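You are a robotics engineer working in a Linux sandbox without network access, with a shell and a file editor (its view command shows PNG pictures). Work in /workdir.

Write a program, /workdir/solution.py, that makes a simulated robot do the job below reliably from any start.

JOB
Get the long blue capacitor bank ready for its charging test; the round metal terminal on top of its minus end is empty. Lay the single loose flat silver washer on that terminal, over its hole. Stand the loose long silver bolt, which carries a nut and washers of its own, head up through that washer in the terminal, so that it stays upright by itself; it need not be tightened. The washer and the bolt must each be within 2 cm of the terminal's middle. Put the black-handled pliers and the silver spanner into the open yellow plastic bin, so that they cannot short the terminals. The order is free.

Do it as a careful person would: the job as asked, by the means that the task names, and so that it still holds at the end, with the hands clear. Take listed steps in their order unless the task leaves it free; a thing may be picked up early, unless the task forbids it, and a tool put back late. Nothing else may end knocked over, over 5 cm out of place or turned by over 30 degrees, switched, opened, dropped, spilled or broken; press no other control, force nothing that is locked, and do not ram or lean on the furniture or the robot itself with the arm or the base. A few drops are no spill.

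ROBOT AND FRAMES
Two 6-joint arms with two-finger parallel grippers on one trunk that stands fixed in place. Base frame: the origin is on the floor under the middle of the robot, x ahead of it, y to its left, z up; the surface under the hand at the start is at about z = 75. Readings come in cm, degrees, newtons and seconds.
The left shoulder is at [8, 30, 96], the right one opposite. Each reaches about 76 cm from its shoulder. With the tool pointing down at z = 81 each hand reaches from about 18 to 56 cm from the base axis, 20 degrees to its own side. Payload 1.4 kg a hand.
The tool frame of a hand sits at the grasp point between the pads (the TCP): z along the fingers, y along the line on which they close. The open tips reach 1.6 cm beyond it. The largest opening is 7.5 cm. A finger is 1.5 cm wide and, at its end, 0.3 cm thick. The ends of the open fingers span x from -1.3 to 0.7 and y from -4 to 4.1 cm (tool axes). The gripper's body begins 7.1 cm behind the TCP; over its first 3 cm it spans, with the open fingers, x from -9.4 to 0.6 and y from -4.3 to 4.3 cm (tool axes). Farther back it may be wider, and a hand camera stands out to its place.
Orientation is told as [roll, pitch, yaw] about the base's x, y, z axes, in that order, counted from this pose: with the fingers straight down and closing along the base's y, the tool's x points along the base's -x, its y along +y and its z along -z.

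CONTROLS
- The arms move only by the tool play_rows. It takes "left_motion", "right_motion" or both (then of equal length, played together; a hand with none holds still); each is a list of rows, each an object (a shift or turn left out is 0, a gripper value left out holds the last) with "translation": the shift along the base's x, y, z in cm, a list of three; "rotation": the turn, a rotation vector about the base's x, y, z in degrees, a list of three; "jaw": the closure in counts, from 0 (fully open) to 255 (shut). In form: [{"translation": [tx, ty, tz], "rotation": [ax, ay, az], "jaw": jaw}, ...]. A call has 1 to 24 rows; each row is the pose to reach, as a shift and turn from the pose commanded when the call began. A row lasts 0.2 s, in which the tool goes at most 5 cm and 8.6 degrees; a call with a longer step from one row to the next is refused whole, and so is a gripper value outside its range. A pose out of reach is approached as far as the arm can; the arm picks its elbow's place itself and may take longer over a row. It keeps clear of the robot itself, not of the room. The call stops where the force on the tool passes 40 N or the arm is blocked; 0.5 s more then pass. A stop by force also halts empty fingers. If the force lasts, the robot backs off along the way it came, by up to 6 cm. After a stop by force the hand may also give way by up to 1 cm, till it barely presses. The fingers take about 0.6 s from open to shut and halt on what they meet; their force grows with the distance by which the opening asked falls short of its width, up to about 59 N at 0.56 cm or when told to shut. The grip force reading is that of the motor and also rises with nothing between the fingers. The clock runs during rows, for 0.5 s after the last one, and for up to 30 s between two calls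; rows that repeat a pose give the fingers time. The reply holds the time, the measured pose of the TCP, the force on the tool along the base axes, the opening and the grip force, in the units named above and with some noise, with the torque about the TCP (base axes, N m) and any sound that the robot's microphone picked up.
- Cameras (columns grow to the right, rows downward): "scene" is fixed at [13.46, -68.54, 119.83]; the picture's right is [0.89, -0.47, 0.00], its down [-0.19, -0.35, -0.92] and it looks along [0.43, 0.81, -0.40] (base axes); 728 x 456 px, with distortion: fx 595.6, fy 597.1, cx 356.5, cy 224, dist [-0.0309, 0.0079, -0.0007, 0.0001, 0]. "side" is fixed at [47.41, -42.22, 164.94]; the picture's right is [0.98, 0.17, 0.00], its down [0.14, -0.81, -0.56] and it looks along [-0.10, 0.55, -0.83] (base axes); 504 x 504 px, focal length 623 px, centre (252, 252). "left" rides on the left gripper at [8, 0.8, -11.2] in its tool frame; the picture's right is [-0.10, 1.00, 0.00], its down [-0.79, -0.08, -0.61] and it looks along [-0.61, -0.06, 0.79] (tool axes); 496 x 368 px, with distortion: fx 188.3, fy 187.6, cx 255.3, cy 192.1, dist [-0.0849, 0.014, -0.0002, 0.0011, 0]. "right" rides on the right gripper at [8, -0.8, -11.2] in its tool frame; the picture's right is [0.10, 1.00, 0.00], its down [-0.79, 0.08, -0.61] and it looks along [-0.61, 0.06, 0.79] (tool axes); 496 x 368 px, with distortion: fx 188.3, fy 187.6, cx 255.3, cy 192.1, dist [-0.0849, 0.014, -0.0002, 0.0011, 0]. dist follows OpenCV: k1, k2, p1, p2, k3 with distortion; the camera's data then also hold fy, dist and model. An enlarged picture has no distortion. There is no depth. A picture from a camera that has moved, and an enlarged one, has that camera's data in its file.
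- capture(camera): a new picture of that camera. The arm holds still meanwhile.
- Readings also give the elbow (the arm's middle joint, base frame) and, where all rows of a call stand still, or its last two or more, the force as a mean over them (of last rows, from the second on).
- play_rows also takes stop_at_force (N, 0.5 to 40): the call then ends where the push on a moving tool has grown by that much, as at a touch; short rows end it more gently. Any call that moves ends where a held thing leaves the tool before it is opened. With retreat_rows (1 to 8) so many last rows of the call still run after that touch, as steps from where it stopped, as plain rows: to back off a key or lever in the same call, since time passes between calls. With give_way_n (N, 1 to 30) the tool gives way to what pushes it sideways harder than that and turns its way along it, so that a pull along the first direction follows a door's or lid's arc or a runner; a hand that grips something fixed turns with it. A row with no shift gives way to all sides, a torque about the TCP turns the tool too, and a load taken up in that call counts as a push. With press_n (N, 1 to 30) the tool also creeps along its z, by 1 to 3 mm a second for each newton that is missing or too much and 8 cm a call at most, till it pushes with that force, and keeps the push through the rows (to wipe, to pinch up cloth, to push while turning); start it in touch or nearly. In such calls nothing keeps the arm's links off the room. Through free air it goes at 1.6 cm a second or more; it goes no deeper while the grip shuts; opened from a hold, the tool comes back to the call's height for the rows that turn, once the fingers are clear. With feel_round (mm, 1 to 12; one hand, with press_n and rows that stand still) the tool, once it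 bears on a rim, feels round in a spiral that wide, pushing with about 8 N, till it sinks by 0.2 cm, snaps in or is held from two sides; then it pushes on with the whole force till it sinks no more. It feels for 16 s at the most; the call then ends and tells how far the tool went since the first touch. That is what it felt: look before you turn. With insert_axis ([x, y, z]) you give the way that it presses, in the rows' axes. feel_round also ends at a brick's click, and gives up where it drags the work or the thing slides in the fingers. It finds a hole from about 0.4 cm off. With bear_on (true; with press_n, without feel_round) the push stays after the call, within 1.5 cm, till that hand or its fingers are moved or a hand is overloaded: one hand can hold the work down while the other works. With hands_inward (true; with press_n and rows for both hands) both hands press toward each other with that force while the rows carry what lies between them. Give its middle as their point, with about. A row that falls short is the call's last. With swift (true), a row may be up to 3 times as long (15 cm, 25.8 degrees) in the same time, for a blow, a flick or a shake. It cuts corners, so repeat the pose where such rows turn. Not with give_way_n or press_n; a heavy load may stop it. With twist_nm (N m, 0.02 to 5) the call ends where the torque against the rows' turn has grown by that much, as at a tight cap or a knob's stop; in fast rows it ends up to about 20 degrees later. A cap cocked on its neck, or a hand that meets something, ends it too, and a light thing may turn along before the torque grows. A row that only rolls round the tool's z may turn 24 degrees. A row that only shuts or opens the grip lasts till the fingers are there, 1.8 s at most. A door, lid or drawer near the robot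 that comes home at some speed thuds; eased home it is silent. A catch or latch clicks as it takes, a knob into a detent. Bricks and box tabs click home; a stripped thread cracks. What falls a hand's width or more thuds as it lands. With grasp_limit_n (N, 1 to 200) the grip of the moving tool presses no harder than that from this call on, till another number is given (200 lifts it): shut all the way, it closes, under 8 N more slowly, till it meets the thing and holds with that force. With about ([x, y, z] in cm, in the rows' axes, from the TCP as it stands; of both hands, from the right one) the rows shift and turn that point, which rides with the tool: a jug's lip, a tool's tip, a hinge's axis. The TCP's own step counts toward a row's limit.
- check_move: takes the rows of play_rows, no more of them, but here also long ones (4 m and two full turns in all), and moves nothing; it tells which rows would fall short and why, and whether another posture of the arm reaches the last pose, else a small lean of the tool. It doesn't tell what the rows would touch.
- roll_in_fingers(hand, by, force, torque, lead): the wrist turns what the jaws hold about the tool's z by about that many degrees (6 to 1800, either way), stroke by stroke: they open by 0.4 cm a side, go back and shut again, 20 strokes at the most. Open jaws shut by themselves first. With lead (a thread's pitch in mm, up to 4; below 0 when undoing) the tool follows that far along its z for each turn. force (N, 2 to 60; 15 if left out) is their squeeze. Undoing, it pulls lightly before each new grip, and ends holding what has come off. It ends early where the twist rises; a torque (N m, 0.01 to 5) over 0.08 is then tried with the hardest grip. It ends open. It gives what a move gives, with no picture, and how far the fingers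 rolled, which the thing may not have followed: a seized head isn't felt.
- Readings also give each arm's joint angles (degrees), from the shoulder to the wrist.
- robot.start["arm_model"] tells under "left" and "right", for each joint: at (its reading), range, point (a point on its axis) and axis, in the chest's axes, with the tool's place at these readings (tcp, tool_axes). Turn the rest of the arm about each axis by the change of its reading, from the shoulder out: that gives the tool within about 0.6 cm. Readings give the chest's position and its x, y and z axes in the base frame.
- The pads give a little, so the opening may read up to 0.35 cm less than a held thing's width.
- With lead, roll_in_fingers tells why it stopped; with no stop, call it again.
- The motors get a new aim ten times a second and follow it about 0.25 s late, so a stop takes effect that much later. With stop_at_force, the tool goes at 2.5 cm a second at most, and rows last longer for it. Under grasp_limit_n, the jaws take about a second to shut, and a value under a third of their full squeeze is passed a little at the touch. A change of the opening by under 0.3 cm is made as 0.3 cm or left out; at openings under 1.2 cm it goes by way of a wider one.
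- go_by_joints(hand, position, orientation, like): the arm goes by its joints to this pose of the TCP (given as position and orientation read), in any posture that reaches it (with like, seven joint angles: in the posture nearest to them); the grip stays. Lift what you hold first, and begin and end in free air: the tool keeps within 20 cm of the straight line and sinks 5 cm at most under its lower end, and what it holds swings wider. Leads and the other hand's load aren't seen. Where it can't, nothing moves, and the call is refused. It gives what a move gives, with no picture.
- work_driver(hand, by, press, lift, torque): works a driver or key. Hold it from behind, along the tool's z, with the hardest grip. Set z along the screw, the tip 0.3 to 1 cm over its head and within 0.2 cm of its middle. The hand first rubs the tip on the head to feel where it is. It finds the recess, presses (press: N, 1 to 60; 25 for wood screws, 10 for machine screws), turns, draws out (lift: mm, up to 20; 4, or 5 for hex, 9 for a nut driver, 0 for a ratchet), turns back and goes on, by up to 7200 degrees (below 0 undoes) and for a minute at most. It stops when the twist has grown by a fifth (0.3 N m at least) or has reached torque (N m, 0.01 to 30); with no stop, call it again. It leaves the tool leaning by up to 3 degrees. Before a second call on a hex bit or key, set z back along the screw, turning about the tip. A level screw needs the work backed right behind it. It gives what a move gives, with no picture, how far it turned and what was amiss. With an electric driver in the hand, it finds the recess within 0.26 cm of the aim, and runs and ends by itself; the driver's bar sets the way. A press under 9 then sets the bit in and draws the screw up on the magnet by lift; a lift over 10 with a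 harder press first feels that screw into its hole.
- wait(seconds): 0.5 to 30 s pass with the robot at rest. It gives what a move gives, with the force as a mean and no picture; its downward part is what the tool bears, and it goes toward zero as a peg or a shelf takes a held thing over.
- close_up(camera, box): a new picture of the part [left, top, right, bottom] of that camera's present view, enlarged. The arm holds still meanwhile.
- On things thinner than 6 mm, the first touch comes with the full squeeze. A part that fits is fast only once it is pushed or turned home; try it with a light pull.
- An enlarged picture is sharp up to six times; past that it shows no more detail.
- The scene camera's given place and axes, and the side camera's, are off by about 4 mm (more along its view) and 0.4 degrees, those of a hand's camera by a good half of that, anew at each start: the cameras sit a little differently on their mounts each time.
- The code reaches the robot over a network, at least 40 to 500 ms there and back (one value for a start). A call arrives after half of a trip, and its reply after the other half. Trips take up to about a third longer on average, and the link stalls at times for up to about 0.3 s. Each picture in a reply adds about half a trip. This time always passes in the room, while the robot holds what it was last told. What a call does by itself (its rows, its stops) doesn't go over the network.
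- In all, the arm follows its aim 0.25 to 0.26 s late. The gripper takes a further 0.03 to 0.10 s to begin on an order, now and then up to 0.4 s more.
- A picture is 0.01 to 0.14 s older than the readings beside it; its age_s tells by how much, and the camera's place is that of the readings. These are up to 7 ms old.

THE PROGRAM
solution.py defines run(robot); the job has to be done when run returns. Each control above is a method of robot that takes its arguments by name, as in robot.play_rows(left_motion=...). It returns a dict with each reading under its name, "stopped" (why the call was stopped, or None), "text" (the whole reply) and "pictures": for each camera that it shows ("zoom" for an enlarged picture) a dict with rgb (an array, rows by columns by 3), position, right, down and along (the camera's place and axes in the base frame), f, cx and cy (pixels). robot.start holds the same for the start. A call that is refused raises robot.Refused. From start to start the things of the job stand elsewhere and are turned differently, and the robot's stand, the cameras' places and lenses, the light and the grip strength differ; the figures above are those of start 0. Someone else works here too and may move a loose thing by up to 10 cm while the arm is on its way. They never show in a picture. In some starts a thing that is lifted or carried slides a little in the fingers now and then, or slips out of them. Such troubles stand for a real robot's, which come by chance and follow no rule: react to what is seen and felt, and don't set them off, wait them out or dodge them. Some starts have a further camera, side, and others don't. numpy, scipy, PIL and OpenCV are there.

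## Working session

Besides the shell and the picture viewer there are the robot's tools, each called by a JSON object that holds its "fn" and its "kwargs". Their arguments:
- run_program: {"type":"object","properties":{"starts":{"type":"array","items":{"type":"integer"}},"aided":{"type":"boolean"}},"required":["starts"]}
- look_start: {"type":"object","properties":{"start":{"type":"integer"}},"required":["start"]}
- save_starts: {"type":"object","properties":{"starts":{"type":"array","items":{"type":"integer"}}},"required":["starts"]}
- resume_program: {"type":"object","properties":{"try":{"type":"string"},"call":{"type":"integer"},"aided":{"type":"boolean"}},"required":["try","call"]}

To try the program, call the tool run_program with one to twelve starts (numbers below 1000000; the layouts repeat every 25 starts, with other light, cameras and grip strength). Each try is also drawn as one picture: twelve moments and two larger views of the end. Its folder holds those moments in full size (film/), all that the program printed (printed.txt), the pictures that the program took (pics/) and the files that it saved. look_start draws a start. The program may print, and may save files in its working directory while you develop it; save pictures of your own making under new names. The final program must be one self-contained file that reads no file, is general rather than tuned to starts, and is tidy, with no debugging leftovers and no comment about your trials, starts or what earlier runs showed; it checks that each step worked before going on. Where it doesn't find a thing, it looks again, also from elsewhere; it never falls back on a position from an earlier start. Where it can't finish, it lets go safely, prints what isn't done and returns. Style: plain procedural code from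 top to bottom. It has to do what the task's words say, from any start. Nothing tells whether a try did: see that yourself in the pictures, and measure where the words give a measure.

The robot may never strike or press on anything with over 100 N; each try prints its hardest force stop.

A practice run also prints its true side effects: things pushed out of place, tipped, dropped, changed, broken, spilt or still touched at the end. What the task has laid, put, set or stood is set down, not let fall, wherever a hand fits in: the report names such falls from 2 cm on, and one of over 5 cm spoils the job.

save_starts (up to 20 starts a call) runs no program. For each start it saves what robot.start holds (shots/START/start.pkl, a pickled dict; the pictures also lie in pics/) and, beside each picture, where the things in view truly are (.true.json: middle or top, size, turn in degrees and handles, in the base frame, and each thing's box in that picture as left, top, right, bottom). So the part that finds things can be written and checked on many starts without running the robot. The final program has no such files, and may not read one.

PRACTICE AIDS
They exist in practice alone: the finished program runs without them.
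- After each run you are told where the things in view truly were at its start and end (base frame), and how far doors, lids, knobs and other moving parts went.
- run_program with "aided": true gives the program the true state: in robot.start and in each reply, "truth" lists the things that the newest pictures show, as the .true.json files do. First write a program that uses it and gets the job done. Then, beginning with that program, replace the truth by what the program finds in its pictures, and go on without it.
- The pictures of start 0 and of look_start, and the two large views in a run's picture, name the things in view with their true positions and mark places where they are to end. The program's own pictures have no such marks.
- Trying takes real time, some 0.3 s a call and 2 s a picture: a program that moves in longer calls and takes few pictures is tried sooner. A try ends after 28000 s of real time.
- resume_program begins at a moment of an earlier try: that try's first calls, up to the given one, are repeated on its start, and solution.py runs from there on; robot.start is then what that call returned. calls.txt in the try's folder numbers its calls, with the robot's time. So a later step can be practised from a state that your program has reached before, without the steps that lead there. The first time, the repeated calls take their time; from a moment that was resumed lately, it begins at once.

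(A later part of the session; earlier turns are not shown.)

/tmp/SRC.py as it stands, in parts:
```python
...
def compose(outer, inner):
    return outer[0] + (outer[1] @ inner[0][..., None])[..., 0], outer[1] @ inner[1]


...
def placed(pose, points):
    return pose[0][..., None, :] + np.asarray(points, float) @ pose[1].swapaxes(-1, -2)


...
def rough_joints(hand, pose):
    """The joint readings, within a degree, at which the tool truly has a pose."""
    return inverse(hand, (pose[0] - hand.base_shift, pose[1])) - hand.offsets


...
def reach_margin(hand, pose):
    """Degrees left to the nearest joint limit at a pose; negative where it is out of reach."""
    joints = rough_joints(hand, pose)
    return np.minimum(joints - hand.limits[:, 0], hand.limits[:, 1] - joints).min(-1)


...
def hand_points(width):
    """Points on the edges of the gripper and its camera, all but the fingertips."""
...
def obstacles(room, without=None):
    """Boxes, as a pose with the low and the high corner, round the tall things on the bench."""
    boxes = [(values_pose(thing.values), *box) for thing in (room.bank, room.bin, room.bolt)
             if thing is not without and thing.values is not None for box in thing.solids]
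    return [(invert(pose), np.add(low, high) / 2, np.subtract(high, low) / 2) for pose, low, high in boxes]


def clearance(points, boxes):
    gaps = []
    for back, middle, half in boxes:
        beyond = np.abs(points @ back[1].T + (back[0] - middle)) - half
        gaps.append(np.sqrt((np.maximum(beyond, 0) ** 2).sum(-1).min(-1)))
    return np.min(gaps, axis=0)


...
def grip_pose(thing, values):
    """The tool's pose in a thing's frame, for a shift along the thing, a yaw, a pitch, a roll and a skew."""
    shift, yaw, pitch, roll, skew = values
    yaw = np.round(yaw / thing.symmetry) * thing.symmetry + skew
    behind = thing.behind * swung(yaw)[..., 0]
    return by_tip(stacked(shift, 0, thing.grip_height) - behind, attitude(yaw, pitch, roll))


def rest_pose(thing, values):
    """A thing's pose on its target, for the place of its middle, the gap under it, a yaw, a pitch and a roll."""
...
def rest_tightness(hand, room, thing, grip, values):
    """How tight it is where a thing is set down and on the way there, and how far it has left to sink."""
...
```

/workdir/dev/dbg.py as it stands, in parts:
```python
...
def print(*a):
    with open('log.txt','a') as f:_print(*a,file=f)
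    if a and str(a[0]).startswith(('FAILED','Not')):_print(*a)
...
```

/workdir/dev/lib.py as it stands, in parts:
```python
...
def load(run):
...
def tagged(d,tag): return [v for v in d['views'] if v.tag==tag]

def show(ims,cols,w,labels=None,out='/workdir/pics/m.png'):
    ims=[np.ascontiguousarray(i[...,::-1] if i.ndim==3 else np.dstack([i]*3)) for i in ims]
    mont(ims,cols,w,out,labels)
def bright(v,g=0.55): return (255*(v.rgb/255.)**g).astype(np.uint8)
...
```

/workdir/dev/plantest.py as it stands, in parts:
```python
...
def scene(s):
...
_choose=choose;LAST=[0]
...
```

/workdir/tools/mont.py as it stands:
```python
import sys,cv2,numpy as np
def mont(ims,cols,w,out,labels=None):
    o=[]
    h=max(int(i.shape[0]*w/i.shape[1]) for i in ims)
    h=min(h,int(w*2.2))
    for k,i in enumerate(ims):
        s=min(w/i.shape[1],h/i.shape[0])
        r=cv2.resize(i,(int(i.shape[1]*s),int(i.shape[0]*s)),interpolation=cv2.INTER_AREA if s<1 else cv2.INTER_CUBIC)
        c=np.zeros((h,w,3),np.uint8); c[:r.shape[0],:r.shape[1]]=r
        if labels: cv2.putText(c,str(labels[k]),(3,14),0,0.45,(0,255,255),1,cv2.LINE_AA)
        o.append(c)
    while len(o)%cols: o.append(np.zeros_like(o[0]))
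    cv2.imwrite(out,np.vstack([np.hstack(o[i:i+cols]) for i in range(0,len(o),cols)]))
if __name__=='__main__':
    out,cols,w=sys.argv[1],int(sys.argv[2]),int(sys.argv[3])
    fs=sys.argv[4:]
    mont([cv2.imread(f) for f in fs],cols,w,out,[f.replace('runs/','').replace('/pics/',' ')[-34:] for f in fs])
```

```bash
cd /workdir && cat dev/refine.py dev/rect.py; python3 - <<'E'
exec(open('/workdir/dev/lib.py').read())
for r in ['022_start0','022_start1','022_start3','023_start0','023_start3','024_start0']:
    try:d=load(r)
    except Exception as e:print(r,e);continue
    print(r,[(v.tag,v.call) for v in d['views'] if v.tag!='survey'], len(d['views']))
E
```

```text
exec(open('/workdir/dev/lib.py').read())
from scipy.optimize import minimize
def refine(views,build,p0,sig,rounds=3,blurs=(1.5,1.0,0)):
    """build(p)->lines in the thing's frame"""
    p=np.array(p0,float);sig=np.array(sig,float)
    X=[v.fits[-1][1].copy() for v in views]
    F0=[edge_field(v.rgb)*(own_hand_mask(v)>0)[...,None] for v in views]
    for r in range(rounds+1):
        L=build(p);Q=[]
        for k,v in enumerate(views):
            X[k],q=fit_outline([v],lambda x,v:placed(values_pose(x),L.reshape(-1,3)).reshape(L.shape),X[k],[.15,.15,.15,.015,.015,1.]);Q.append(q)
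        print(r,np.round(Q,2),np.mean(Q).round(3))
        if r==rounds:break
        b=blurs[r];F=[cv2.GaussianBlur(f,(0,0),b) if b else f for f in F0];P=[values_pose(x) for x in X]
        def score(p):
            L=build(p);s=0
            for v,f,po in zip(views,F,P):
                px,n=outline_pixels(v,placed(po,L.reshape(-1,3)).reshape(L.shape));s+=(sample(f,px[None])[0]*n).sum()/len(px)
            return s/len(views)-0.0004*(((p-p0)/np.maximum(sig,1e-9))**2).sum()
        for sweep in range(2):
            for i in np.flatnonzero(sig):
                c=[p+np.eye(len(p))[i]*sig[i]*d for d in(-1,-.5,-.25,-.1,0,.1,.25,.5,1)];p=max(c,key=score)
    return p,X
if __name__=='__main__':
  D=[load(r) for r in('022_start0','022_start3','022_start1')]
  if sys.argv[1]=='spanner':
    V=[v for d in D for v in tagged(d,'spanner')[:8] if v.fits[-1][2]>.25]
    def build(p):
        xs=(-6.2,-4.5,0,3,4.7,6.0)
        return strokes(*mirrored(polyline([(x,y,p[6]+(p[7]-p[6])*(x+6.2)/12.2) for x,y in zip(xs,p[:6])],6)),ring(p[8],p[9],p[10]),ring(p[8],p[9],p[11]),ring(p[12],p[13],p[14],75,300)+[0,p[15],0],polyline(np.c_[p[16:26].reshape(5,2),[p[26]]*5],[5,3,3,5]))
    p,X=refine(V,build,[.66,.58,.6,.68,.72,.89,0,0,-7.55,.37,1.02,.72,7.42,.1,1.45,.18,8.3,1.12,6.98,.8,6.85,0,7.3,-.56,8.65,-.18,.1],[.06]*6+[0,.15,0,.15,.05,.05,.1,.15,.06,.1]+[.1]*11)
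  else:
    V=[v for d in D for v in tagged(d,'pliers')[:8] if v.fits[-1][2]>.25]
    A=np.array([(4.9,0.46,0.3),(4.2,0.8,0.3),(3.2,1.12,0.3),(1.75,1.27,0.4),(0.6,1.18,0.4),(-0.7,1.12,0.3),(-1.8,1.13,0.3),(-2.85,1.52,0.2),(-3.7,1.86,0),(-5.7,2.57,0),(-7.7,3.08,0),(-9.2,3.2,0),(-10.7,3.14,0),(-11.4,2.85,0),(-11.4,2.2,0),(-10.7,1.9,0),(-9.2,1.95,0),(-7.7,1.9,0),(-5.7,1.46,0),(-3.7,.82,0),(-3.05,.7,.2),(-1.25,.32,.3)])
    def build(p):
        B=p[:66].reshape(-1,3);return strokes(*mirrored(polyline(B[:5],4),polyline(B[5:],4)),ring(0,.5,p[66],90,270),ring(0,.5,p[67]))
    S=np.tile([0,.1,.15],(22,1));S[13:15,0]=.2;S[0,0]=.2
    p,X=refine(V,build,np.r_[A.ravel(),1.2,.5],np.r_[S.ravel(),.05,.05])
  print(np.round(p,2).tolist());print(np.array(X).round(2)[:8])
exec(open('/workdir/dev/lib.py').read())
def rect(v,values,z,xr,yr,s=80):
    X,Y=np.meshgrid(np.arange(xr[0],xr[1],1/s),np.arange(yr[1],yr[0],-1/s))
    P=placed(values_pose(values),np.dstack([X,Y,0*X+z]).reshape(-1,3))
    im=cv2.remap(bright(v,.6),np.float32(project(v,P).reshape(*X.shape,2)),None,cv2.INTER_CUBIC)
    for x in range(int(xr[0]),int(xr[1])+1):
        for y in range(int(yr[0]),int(yr[1])+1):
            cv2.circle(im,(int((x-xr[0])*s),int((yr[1]-y)*s)),2,(0,255,255) if x%5 or y else (255,0,0),-1)
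    return im,lambda p:np.c_[(p[:,0]-xr[0])*s,(yr[1]-p[:,1])*s]
if __name__=='__main__':
    ims=[]
    for run,k in(('022_start0',0),('022_start3',0),('022_start1',0),('022_start1',-2)):
        v=tagged(load(run),'spanner')[k];im,f=rect(v,v.fits[-1][1],.15,(-10,10),(-2.2,2.2),90);dots(im,f(SPANNER_LINES.mean(1)));ims.append(im)
    cv2.imwrite('/workdir/pics/m.png',np.vstack(ims)[...,::-1])
022_start0 [('spanner', 82), ('spanner', 86), ('spanner', 90), ('spanner', 95), ('spanner', 101), ('spanner', 106), ('spanner', 110), ('spanner', 114), ('spanner', 120), ('spanner', 124), ('spanner', 128), ('pliers', 134), ('pliers', 138), ('pliers', 143), ('pliers', 147), ('pliers', 153), ('pliers', 157), ('pliers', 162), ('pliers', 166), ('pliers', 172), ('pliers', 176), ('pliers', 181), ('pliers', 187)] 49
022_start1 [('spanner', 81), ('spanner', 85), ('spanner', 89), ('spanner', 94), ('spanner', 102), ('spanner', 106), ('spanner', 111), ('bin', 113), ('spanner', 120), ('pliers', 126), ('pliers', 130), ('pliers', 134), ('pliers', 140), ('pliers', 144), ('pliers', 148), ('pliers', 154), ('pliers', 158), ('pliers', 162)] 44
022_start3 [('spanner', 82), ('spanner', 86), ('spanner', 93), ('spanner', 97), ('spanner', 103), ('spanner', 107), ('pliers', 113), ('pliers', 117), ('pliers', 122), ('pliers', 126), ('pliers', 132), ('pliers', 136), ('pliers', 141), ('pliers', 145), ('pliers', 151), ('pliers', 155), ('pliers', 160), ('pliers', 168)] 44
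023_start0 [('spanner', 80), ('spanner', 84), ('spanner', 88), ('spanner', 93), ('spanner', 101), ('spanner', 105), ('spanner', 111), ('bin', 113), ('spanner', 119), ('pliers', 125), ('pliers', 129), ('pliers', 134), ('pliers', 140), ('pliers', 151), ('pliers', 156), ('pliers', 160), ('pliers', 169), ('pliers', 186), ('pliers', 190)] 45
023_start3 [('spanner', 81), ('spanner', 85), ('spanner', 91), ('', 94), ('', 97), ('spanner', 100), ('spanner', 104), ('spanner', 108), ('spanner', 112), ('spanner', 120), ('spanner', 124), ('spanner', 129), ('bin', 131), ('spanner', 138), ('pliers', 145), ('pliers', 149), ('pliers', 154), ('pliers', 158), ('pliers', 166), ('pliers', 170), ('pliers', 175), ('bin', 177), ('pliers', 184)] 49
024_start0 [('pliers', 81), ('pliers', 85), ('pliers', 89), ('pliers', 93), ('pliers', 101), ('pliers', 105), ('pliers', 110), ('pliers', 117), ('', 120), ('', 123), ('pliers', 126), ('pliers', 130), ('pliers', 135), ('pliers', 140), ('pliers', 148), ('pliers', 153), ('pliers', 160), ('', 163), ('', 166), ('pliers', 170), ('pliers', 173), ('', 176), ('', 179), ('pliers', 186), ('', 189), ('', 192), ('pliers', 195), ('pliers', 198), ('', 201), ('', 204), ('pliers', 207), ('pliers', 210), ('', 213), ('', 216), ('pliers', 219), ('pliers', 222), ('', 225), ('', 228), ('pliers', 231), ('pliers', 234), ('', 237), ('', 240), ('pliers', 243), ('pliers', 246), ('', 249), ('', 252), ('pliers', 255), ('pliers', 258), ('', 261), ('', 264), ('pliers', 267), ('pliers', 271), ('', 275), ('', 278), ('pliers', 281), ('pliers', 284), ('', 287), ('', 290), ('pliers', 293), ('pliers', 297), ('pliers', 303), ('', 306), ('', 309), ('pliers', 312), ('pliers', 315), ('', 318), ('', 322), ('pliers', 325), ('pliers', 328), ('', 331), ('', 334), ('pliers', 337), ('pliers', 340),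 ('', 343), ('', 346), ('pliers', 349), ('pliers', 352), ('', 355), ('', 358), ('pliers', 361), ('pliers', 365), ('', 368), ('', 371), ('pliers', 374), ('pliers', 377), ('', 380), ('', 383), ('pliers', 386), ('pliers', 389), ('', 393), ('', 396), ('pliers', 399), ('pliers', 402), ('', 405), ('', 408), ('pliers', 411), ('pliers', 414)] 97
```

```bash
cd /workdir && python3 - <<'E'
exec(open('/workdir/dev/lib.py').read())
ims=[];lab=[]
for r,idx in (('023_start0',[12,14,15,16]),('023_start3',[12,15,16])):
    d=load(r)
    for i in idx:
        v=d['views'][i if i<len(d['views']) else -1]
    vs=[v for v in d['views'] if v.tag=='survey' and v.dist.any() and v.hand.name=='right']
    for v in [vs[k] for k in (1,3,5,6)]:
        ims.append(bright(v,.7));lab.append(r)
show(ims,3,620,lab)
E
```

```text
(no output)
```

View /workdir/pics/m.png

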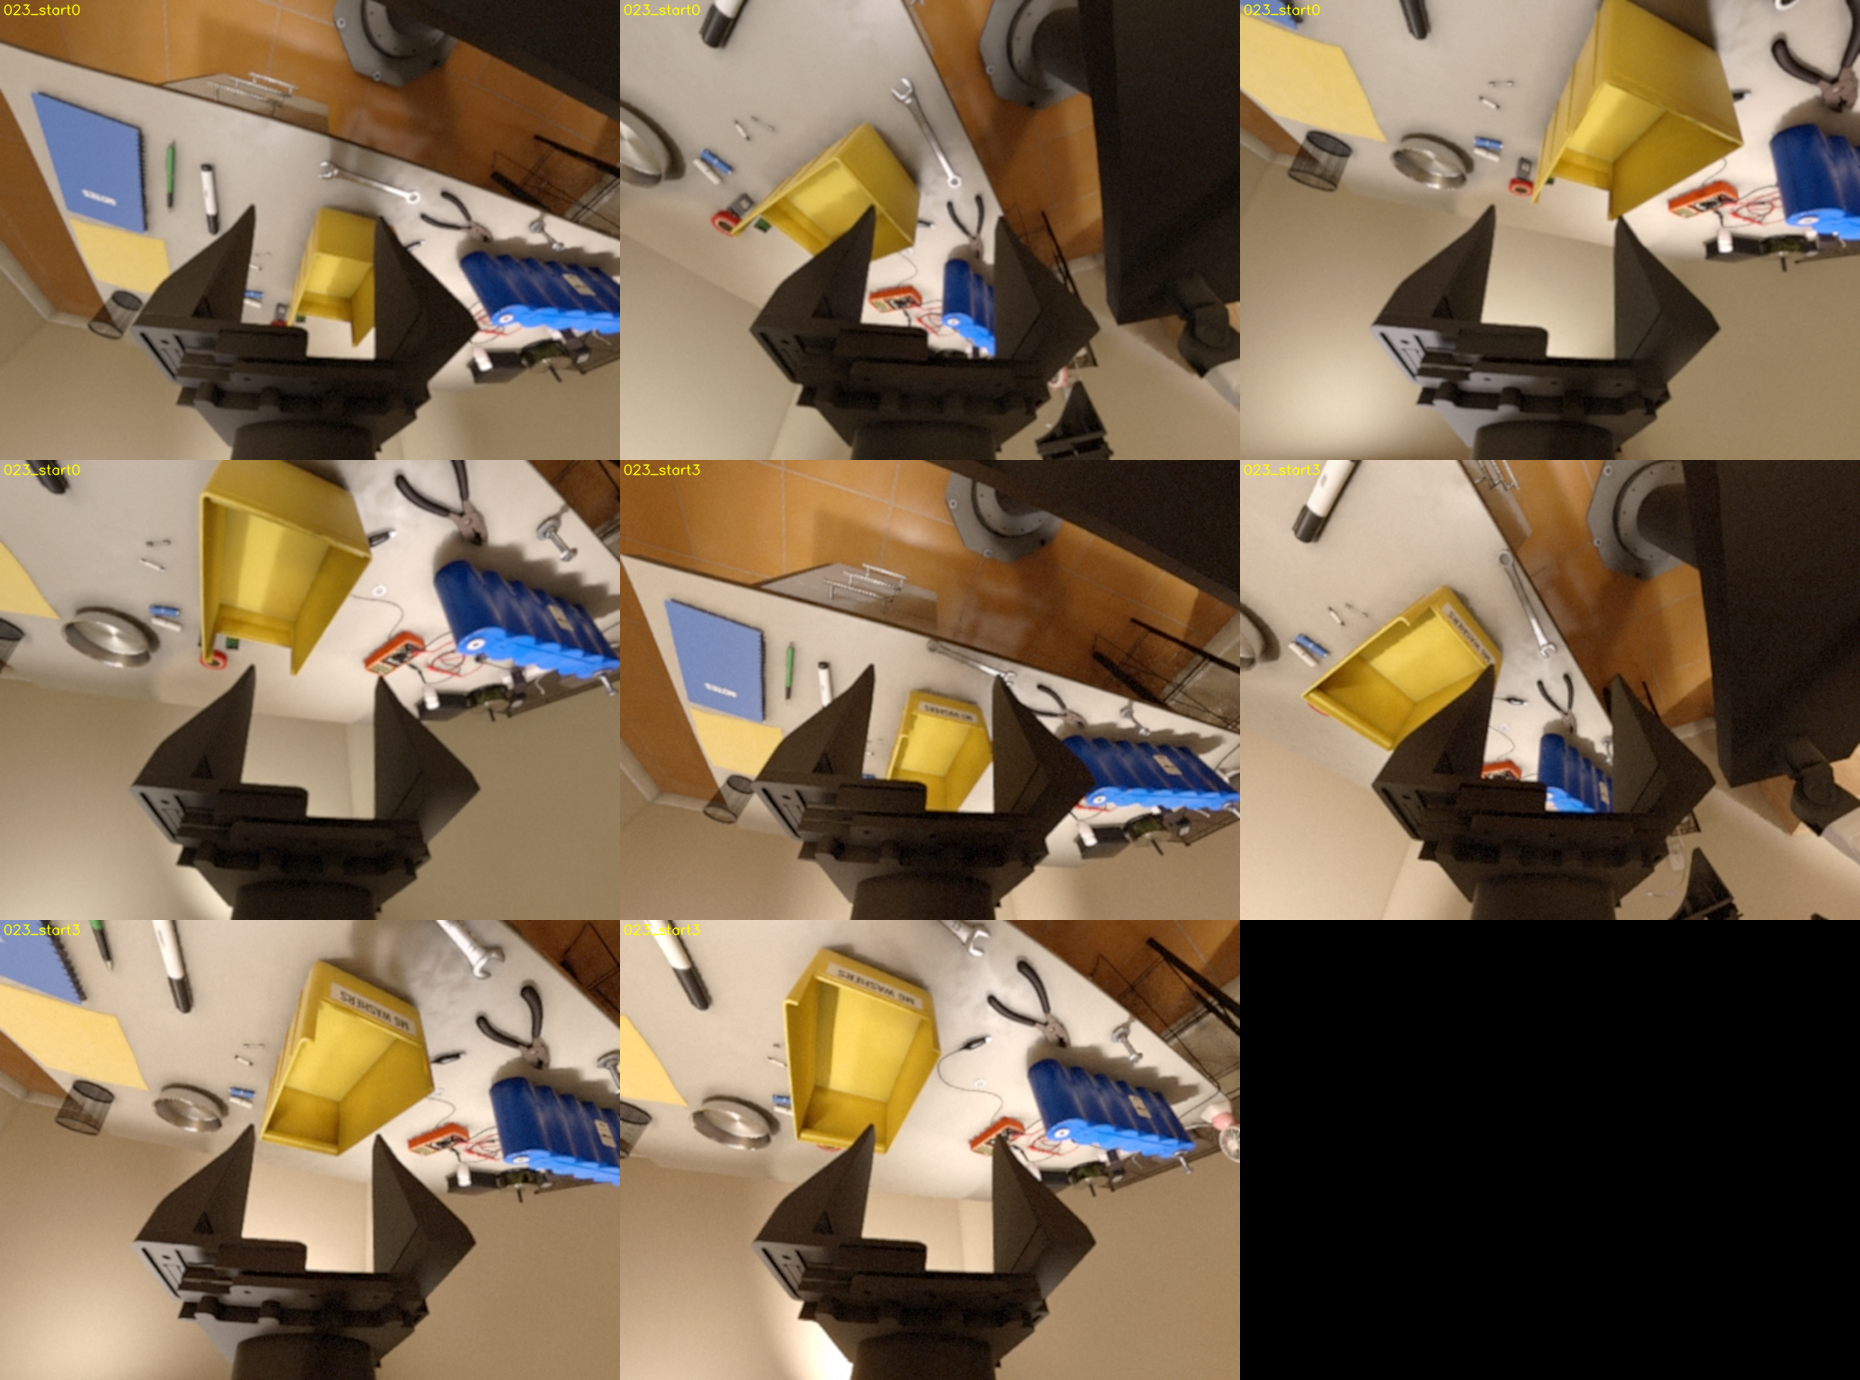

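```bash
cd /workdir && cat > dev/binfit.py <<'E'
exec(open('/workdir/dev/lib.py').read())
ims=[];lab=[]
for r in ('023_start0','023_start3','022_start1'):
    d=load(r)
    for v in tagged(d,'bin')[:1]+tagged(d,'spanner')[-1:]:
        ims.append(bright(v,.8));lab.append(r+' '+v.tag)
show(ims,2,900,lab)
E
python3 dev/binfit.py
```

```text
(no output)
```

View /workdir/pics/m.png

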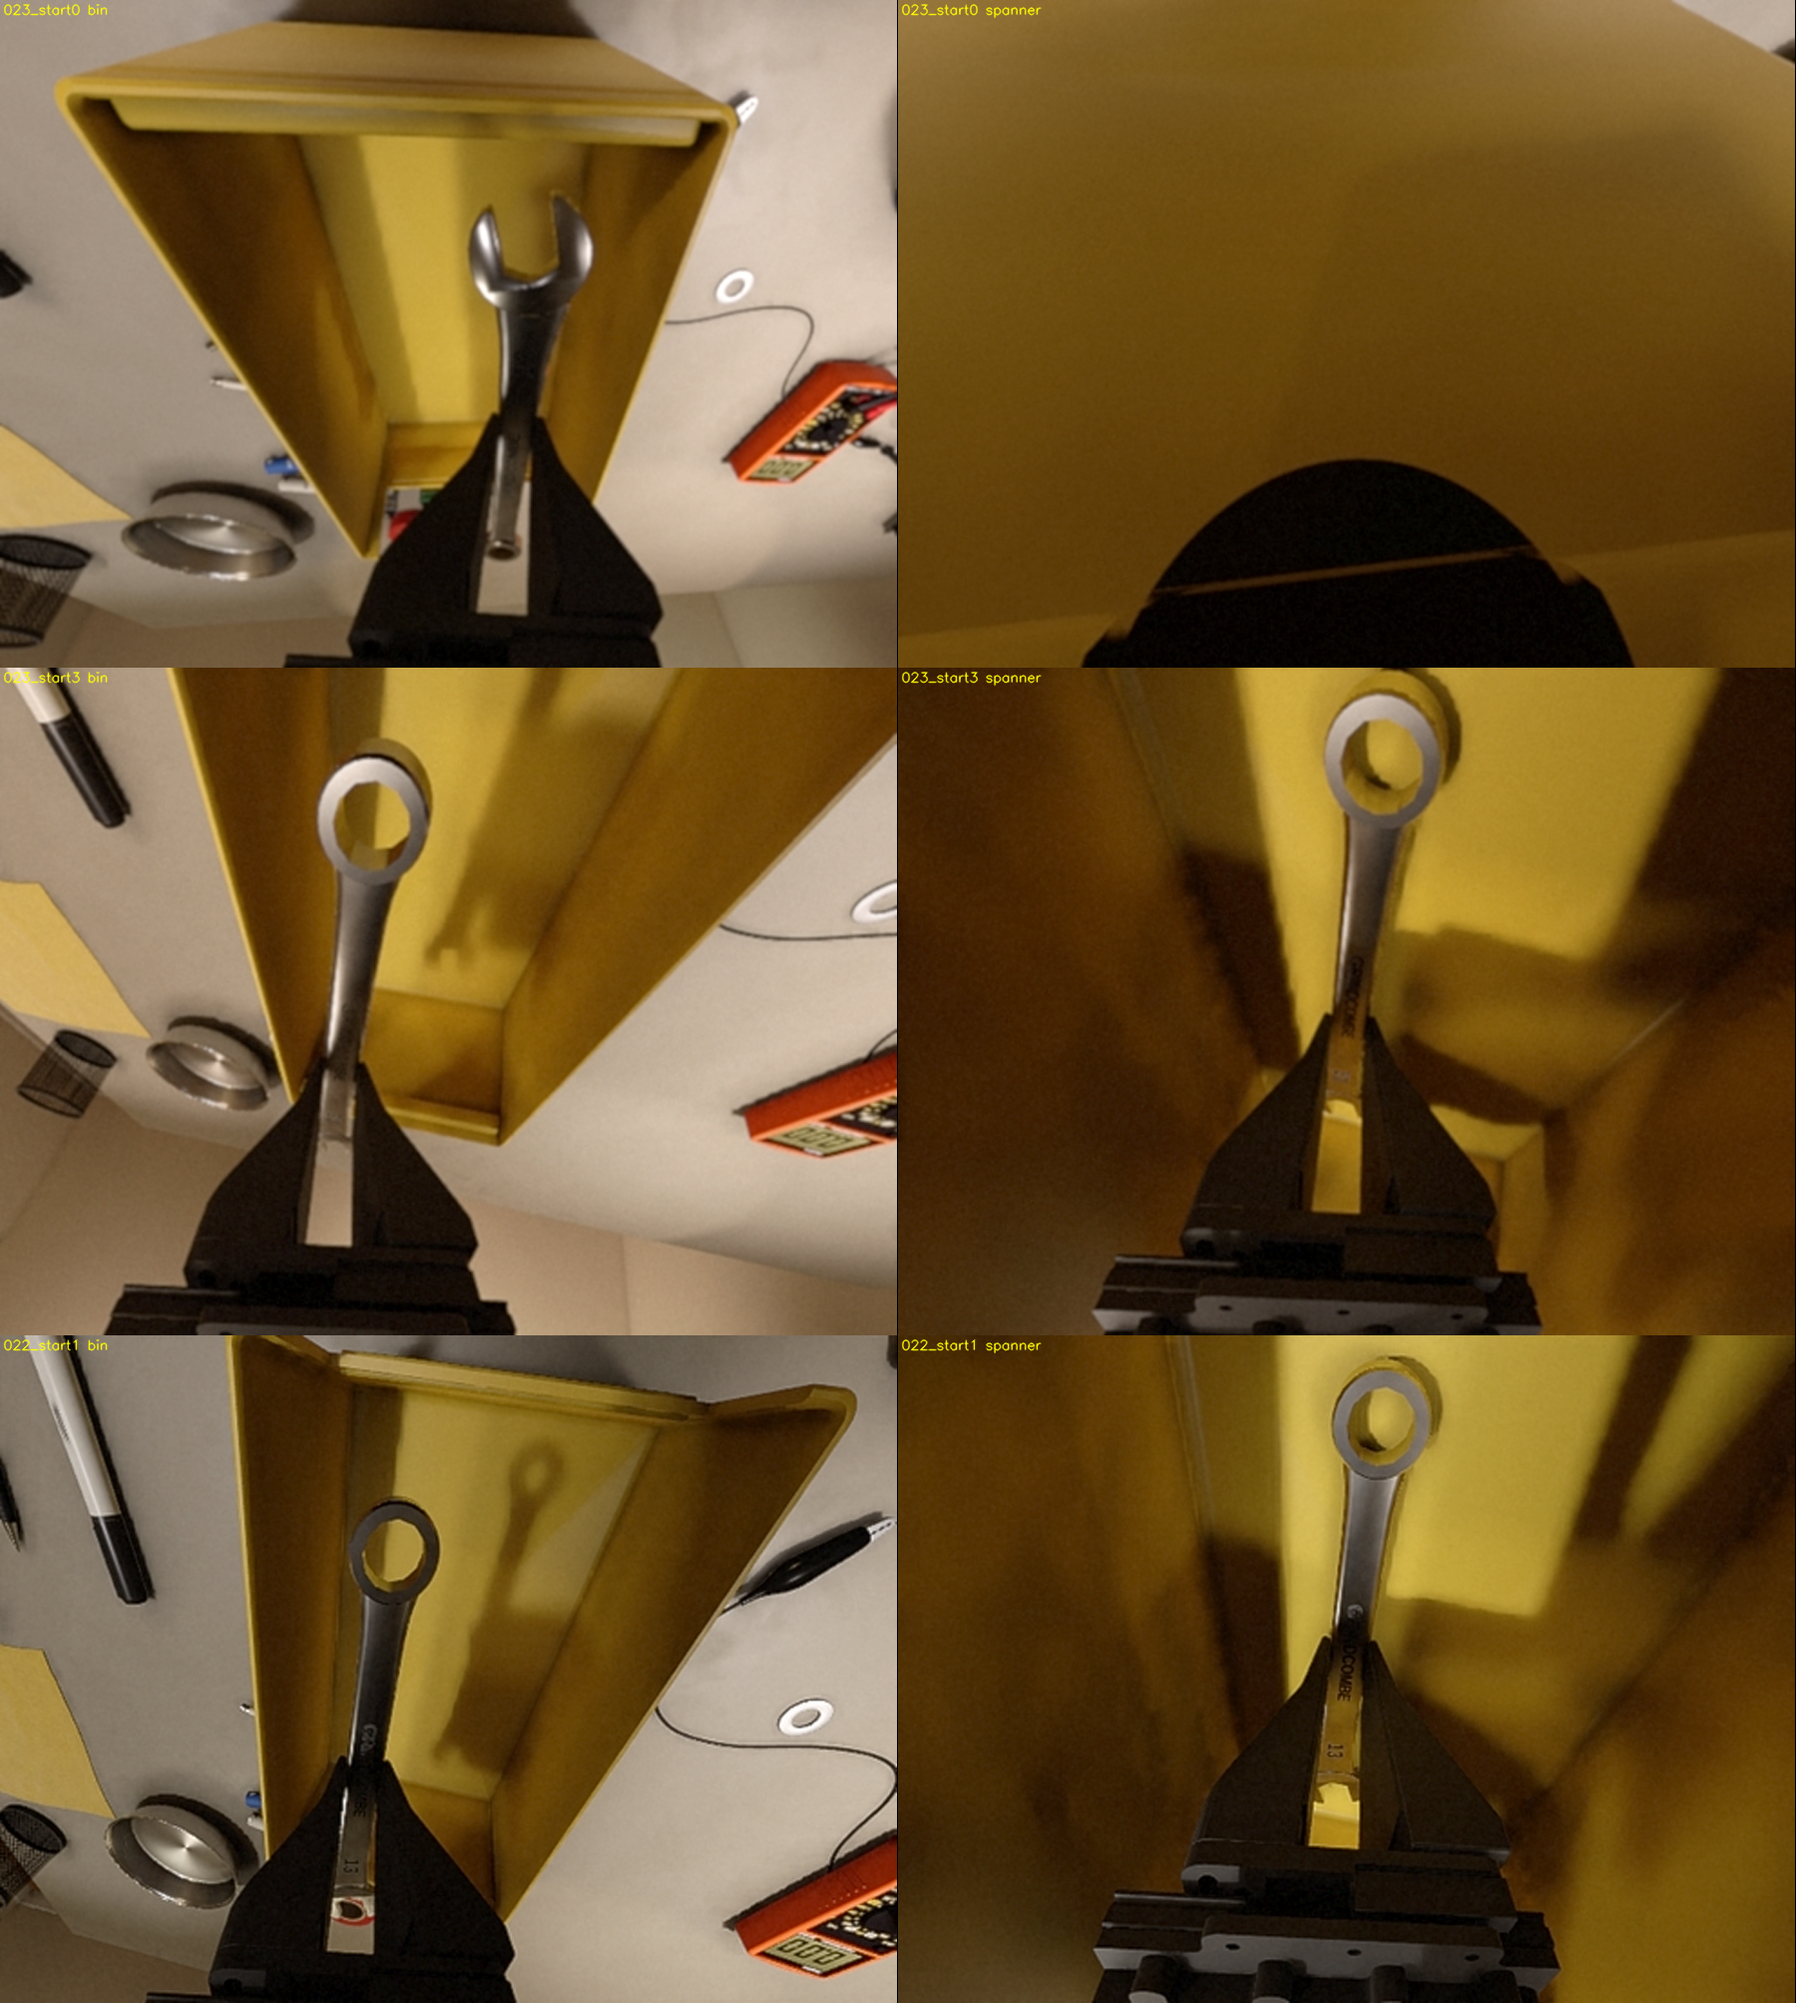

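```bash
cd /workdir && cat > dev/pt2.py <<'E'
__name__='x'
exec(open('/workdir/dev/plantest.py').read())
for s in (0,17,6,8):
    room,L,R=scene(s);th=room.pliers;h=R
    print('start',s,room.bin.values)
    for shift in (-1.6,1.0):
      for p in (0,8,16,24):
        g=grip_pose(th,np.array([shift,0,p,0,0.]))
        values,t=_choose(lambda v:rest_tightness(h,room,th,g,v),th.rests)
        rest=rest_pose(th,values);q=compose(rest,g);bx=obstacles(room,th)
        print(shift,p,np.round(values,1),'%.1f hand %.1f load %.1f reach %.0f sink %.1f'%(t,clearance(placed(q,hand_points(th.opening)),bx),clearance(placed(rest,th.hull),bx),reach_margin(h,q),placed(rest,[th.middle])[0,2]-75.3-th.height),rough_joints(h,q))
print(R.limits)
E
python3 dev/pt2.py
```

```text
start 0 [53.9 -8.2 75.   0.   0.   1.   0. ]
-1.6 0 [ -0.4  -1.7   0.1 -90.3  -0.1  -0.1] 18.8 hand 0.0 load 0.1 reach 13 sink 0.1 [ 15.92  61.83  57.87  60.33  89.92 105.22]
-1.6 8 [-0.2 -0.9  0.4  4.8  4.6  3.2] 3.8 hand 0.8 load 1.4 reach 6 sink 1.2 [21.81 73.24 31.48 62.3  90.43 16.05]
-1.6 16 [ 0.8 -0.5  0.9  6.5 -2.   6.6] 4.1 hand 0.7 load 2.0 reach 6 sink 1.3 [20.92 73.58 31.57 59.67 87.08 14.87]
-1.6 24 [ 1.7 -0.4  0.3 11.  -7.6  6.7] 5.4 hand 0.7 load 1.1 reach 5 sink 1.4 [20.88 74.04 30.78 57.96 86.47 11.26]
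1.0 0 [  1.3  -1.6   0.2 -89.9  -0.3   2.1] 17.7 hand 0.0 load 0.1 reach 16 sink 0.3 [ 12.74  62.42  56.43  59.07  90.17 101.62]
1.0 8 [-0.9 -1.2  0.1 -0.9  9.5  0.2] 4.5 hand 0.8 load 0.9 reach 7 sink 1.5 [22.21 71.9  32.57 59.12 96.35 21.17]
1.0 16 [ 1.2 -1.1  0.   7.6  5.9  1. ] 1.5 hand 1.1 load 1.5 reach 8 sink 0.9 [22.1  72.82 33.4  52.21 94.1  12.83]
1.0 24 [ 1.5 -1.   0.   7.1 -1.1  1.5] 0.9 hand 1.2 load 1.3 reach 12 sink 0.1 [21.99 72.29 37.65 47.41 93.99 13.41]
start 17 [ 56.3 -15.7  75.    0.    0.   -9.    0. ]
-1.6 0 [-1.  -1.5  0.1  0.9 11.2 -1.6] 6.8 hand 0.9 load 0.8 reach 6 sink 1.7 [14.08 72.18 31.92 66.12 95.68 21.87]
-1.6 8 [ 0.  -0.6  0.4  2.   3.8  4.3] 2.8 hand 0.9 load 1.7 reach 6 sink 1.2 [12.82 73.21 31.86 62.36 90.   19.98]
-1.6 16 [-0.  -0.7  0.6  4.6 -4.2  3.8] 3.4 hand 0.8 load 1.6 reach 6 sink 1.2 [13.03 73.61 31.58 62.41 90.   18.08]
-1.6 24 [ 2.  -0.7  0.1  7.2 -8.1  5.8] 4.2 hand 0.7 load 0.8 reach 7 sink 1.2 [12.07 73.31 32.61 57.3  88.63 15.65]
1.0 0 [  0.7  -1.7   0.2 -89.9   0.3   1.8] 17.3 hand 0.0 load 0.2 reach 15 sink 0.3 [  4.37  59.19  62.58  56.51  90.69 103.28]
1.0 8 [-0.6 -1.5  0.   5.7  9.1  0.2] 3.5 hand 0.9 load 0.9 reach 6 sink 1.3 [13.46 72.27 32.22 59.04 94.7  16.07]
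1.0 16 [ 1.2 -1.1  0.1  5.7  5.3  0. ] 1.3 hand 1.2 load 1.6 reach 8 sink 0.9 [13.59 72.75 33.53 53.25 96.04 15.83]
1.0 24 [ 1.5 -0.9  0.1  7.2 -1.1  2.2] 0.8 hand 1.3 load 1.3 reach 15 sink 0.2 [13.18 70.44 41.13 45.74 93.83 14.65]
start 6 [ 51.8 -19.4  75.    0.    0.   -9.    0. ]
-1.6 0 [-0.2 -1.   0.3  5.1  1.6 -0. ] 0.8 hand 1.4 load 1.4 reach 13 sink 0.5 [10.25 71.11 38.32 69.04 90.4  14.12]
-1.6 8 [ 0.3 -1.   0.1  5.5 -1.1 -1.7] 0.5 hand 1.5 load 1.8 reach 26 sink 0.2 [11.06 64.23 52.1  57.44 93.32 14.25]
-1.6 16 [ 1.  -0.7  0.   6.  -5.8  0.6] 0.7 hand 1.3 load 1.8 reach 32 sink 0.8 [10.65 60.82 57.68 51.47 91.87 13.6 ]
-1.6 24 [  1.7  -0.1   0.   -1.5 -10.   -0.7] 2.8 hand 1.0 load 1.1 reach 35 sink 1.3 [11.54 58.66 60.84 47.72 95.82 21.18]
1.0 0 [-0.3 -1.2  0.   5.2  6.4 -0.2] 1.4 hand 1.2 load 1.3 reach 8 sink 0.9 [ 9.88 72.17 33.67 67.99 91.72 13.59]
1.0 8 [ 0.1 -1.   0.2  4.1  1.7 -1.4] 0.7 hand 1.3 load 1.8 reach 18 sink 0.5 [10.45 68.09 43.32 59.59 93.89 15.  ]
1.0 16 [ 0.2 -1.1  0.   5.6 -0.6 -0. ] 0.7 hand 1.3 load 1.7 reach 36 sink -0.0 [10.5  59.87 61.28 43.93 93.66 13.43]
1.0 24 [ 1.5 -0.8  0.   5.6 -1.3  0.8] 0.7 hand 1.3 load 1.3 reach 46 sink 0.1 [10.67 55.05 71.62 31.04 94.68 13.34]
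start 8 [ 54.3 -13.2  75.    0.    0.   -1.    0. ]
-1.6 0 [-0.4 -1.   0.   0.7  9.5 -0. ] 2.9 hand 1.2 load 1.4 reach 5 sink 1.4 [17.11 73.08 31.21 66.63 92.83 17.15]
-1.6 8 [ 0.1 -0.8  0.4  1.4  2.8  1.5] 1.5 hand 1.1 load 1.8 reach 9 sink 0.9 [16.85 72.18 34.43 62.62 91.6  16.4 ]
-1.6 16 [ 1.1 -0.5  0.6  5.7 -3.   2.7] 1.8 hand 1.0 load 1.6 reach 8 sink 1.0 [16.76 72.67 33.82 60.28 90.13 12.48]
-1.6 24 [  1.3  -0.5   0.   -1.  -10.2   0.1] 3.2 hand 0.9 load 1.6 reach 9 sink 1.4 [17.46 72.22 34.25 60.45 94.49 18.99]
1.0 0 [  0.1  -1.6   0.  -90.1   0.2   0.1] 16.5 hand 0.1 load 0.1 reach 20 sink 0.0 [ 7.23 59.2  63.24 57.51 90.23 98.31]
1.0 8 [-0.3 -0.8  0.   5.3  7.6  1. ] 1.9 hand 1.3 load 1.3 reach 6 sink 1.1 [17.06 72.59 32.23 59.74 92.47 12.44]
1.0 16 [ 0.6 -0.3  0.1  2.9  2.1  1.6] 0.7 hand 1.3 load 2.2 reach 10 sink 0.5 [17.14 72.1  35.86 54.14 93.19 14.98]
1.0 24 [ 1.4 -1.1  0.1  4.7 -2.  -1.7] 0.7 hand 1.3 load 1.4 reach 19 sink 0.4 [17.55 68.37 44.87 45.67 96.63 12.22]
[[-148.    173.  ]
 [ -88.    118.  ]
 [  25.74  175.  ]
 [ -88.     88.  ]
 [   2.    178.  ]
 [-118.    118.  ]]
```

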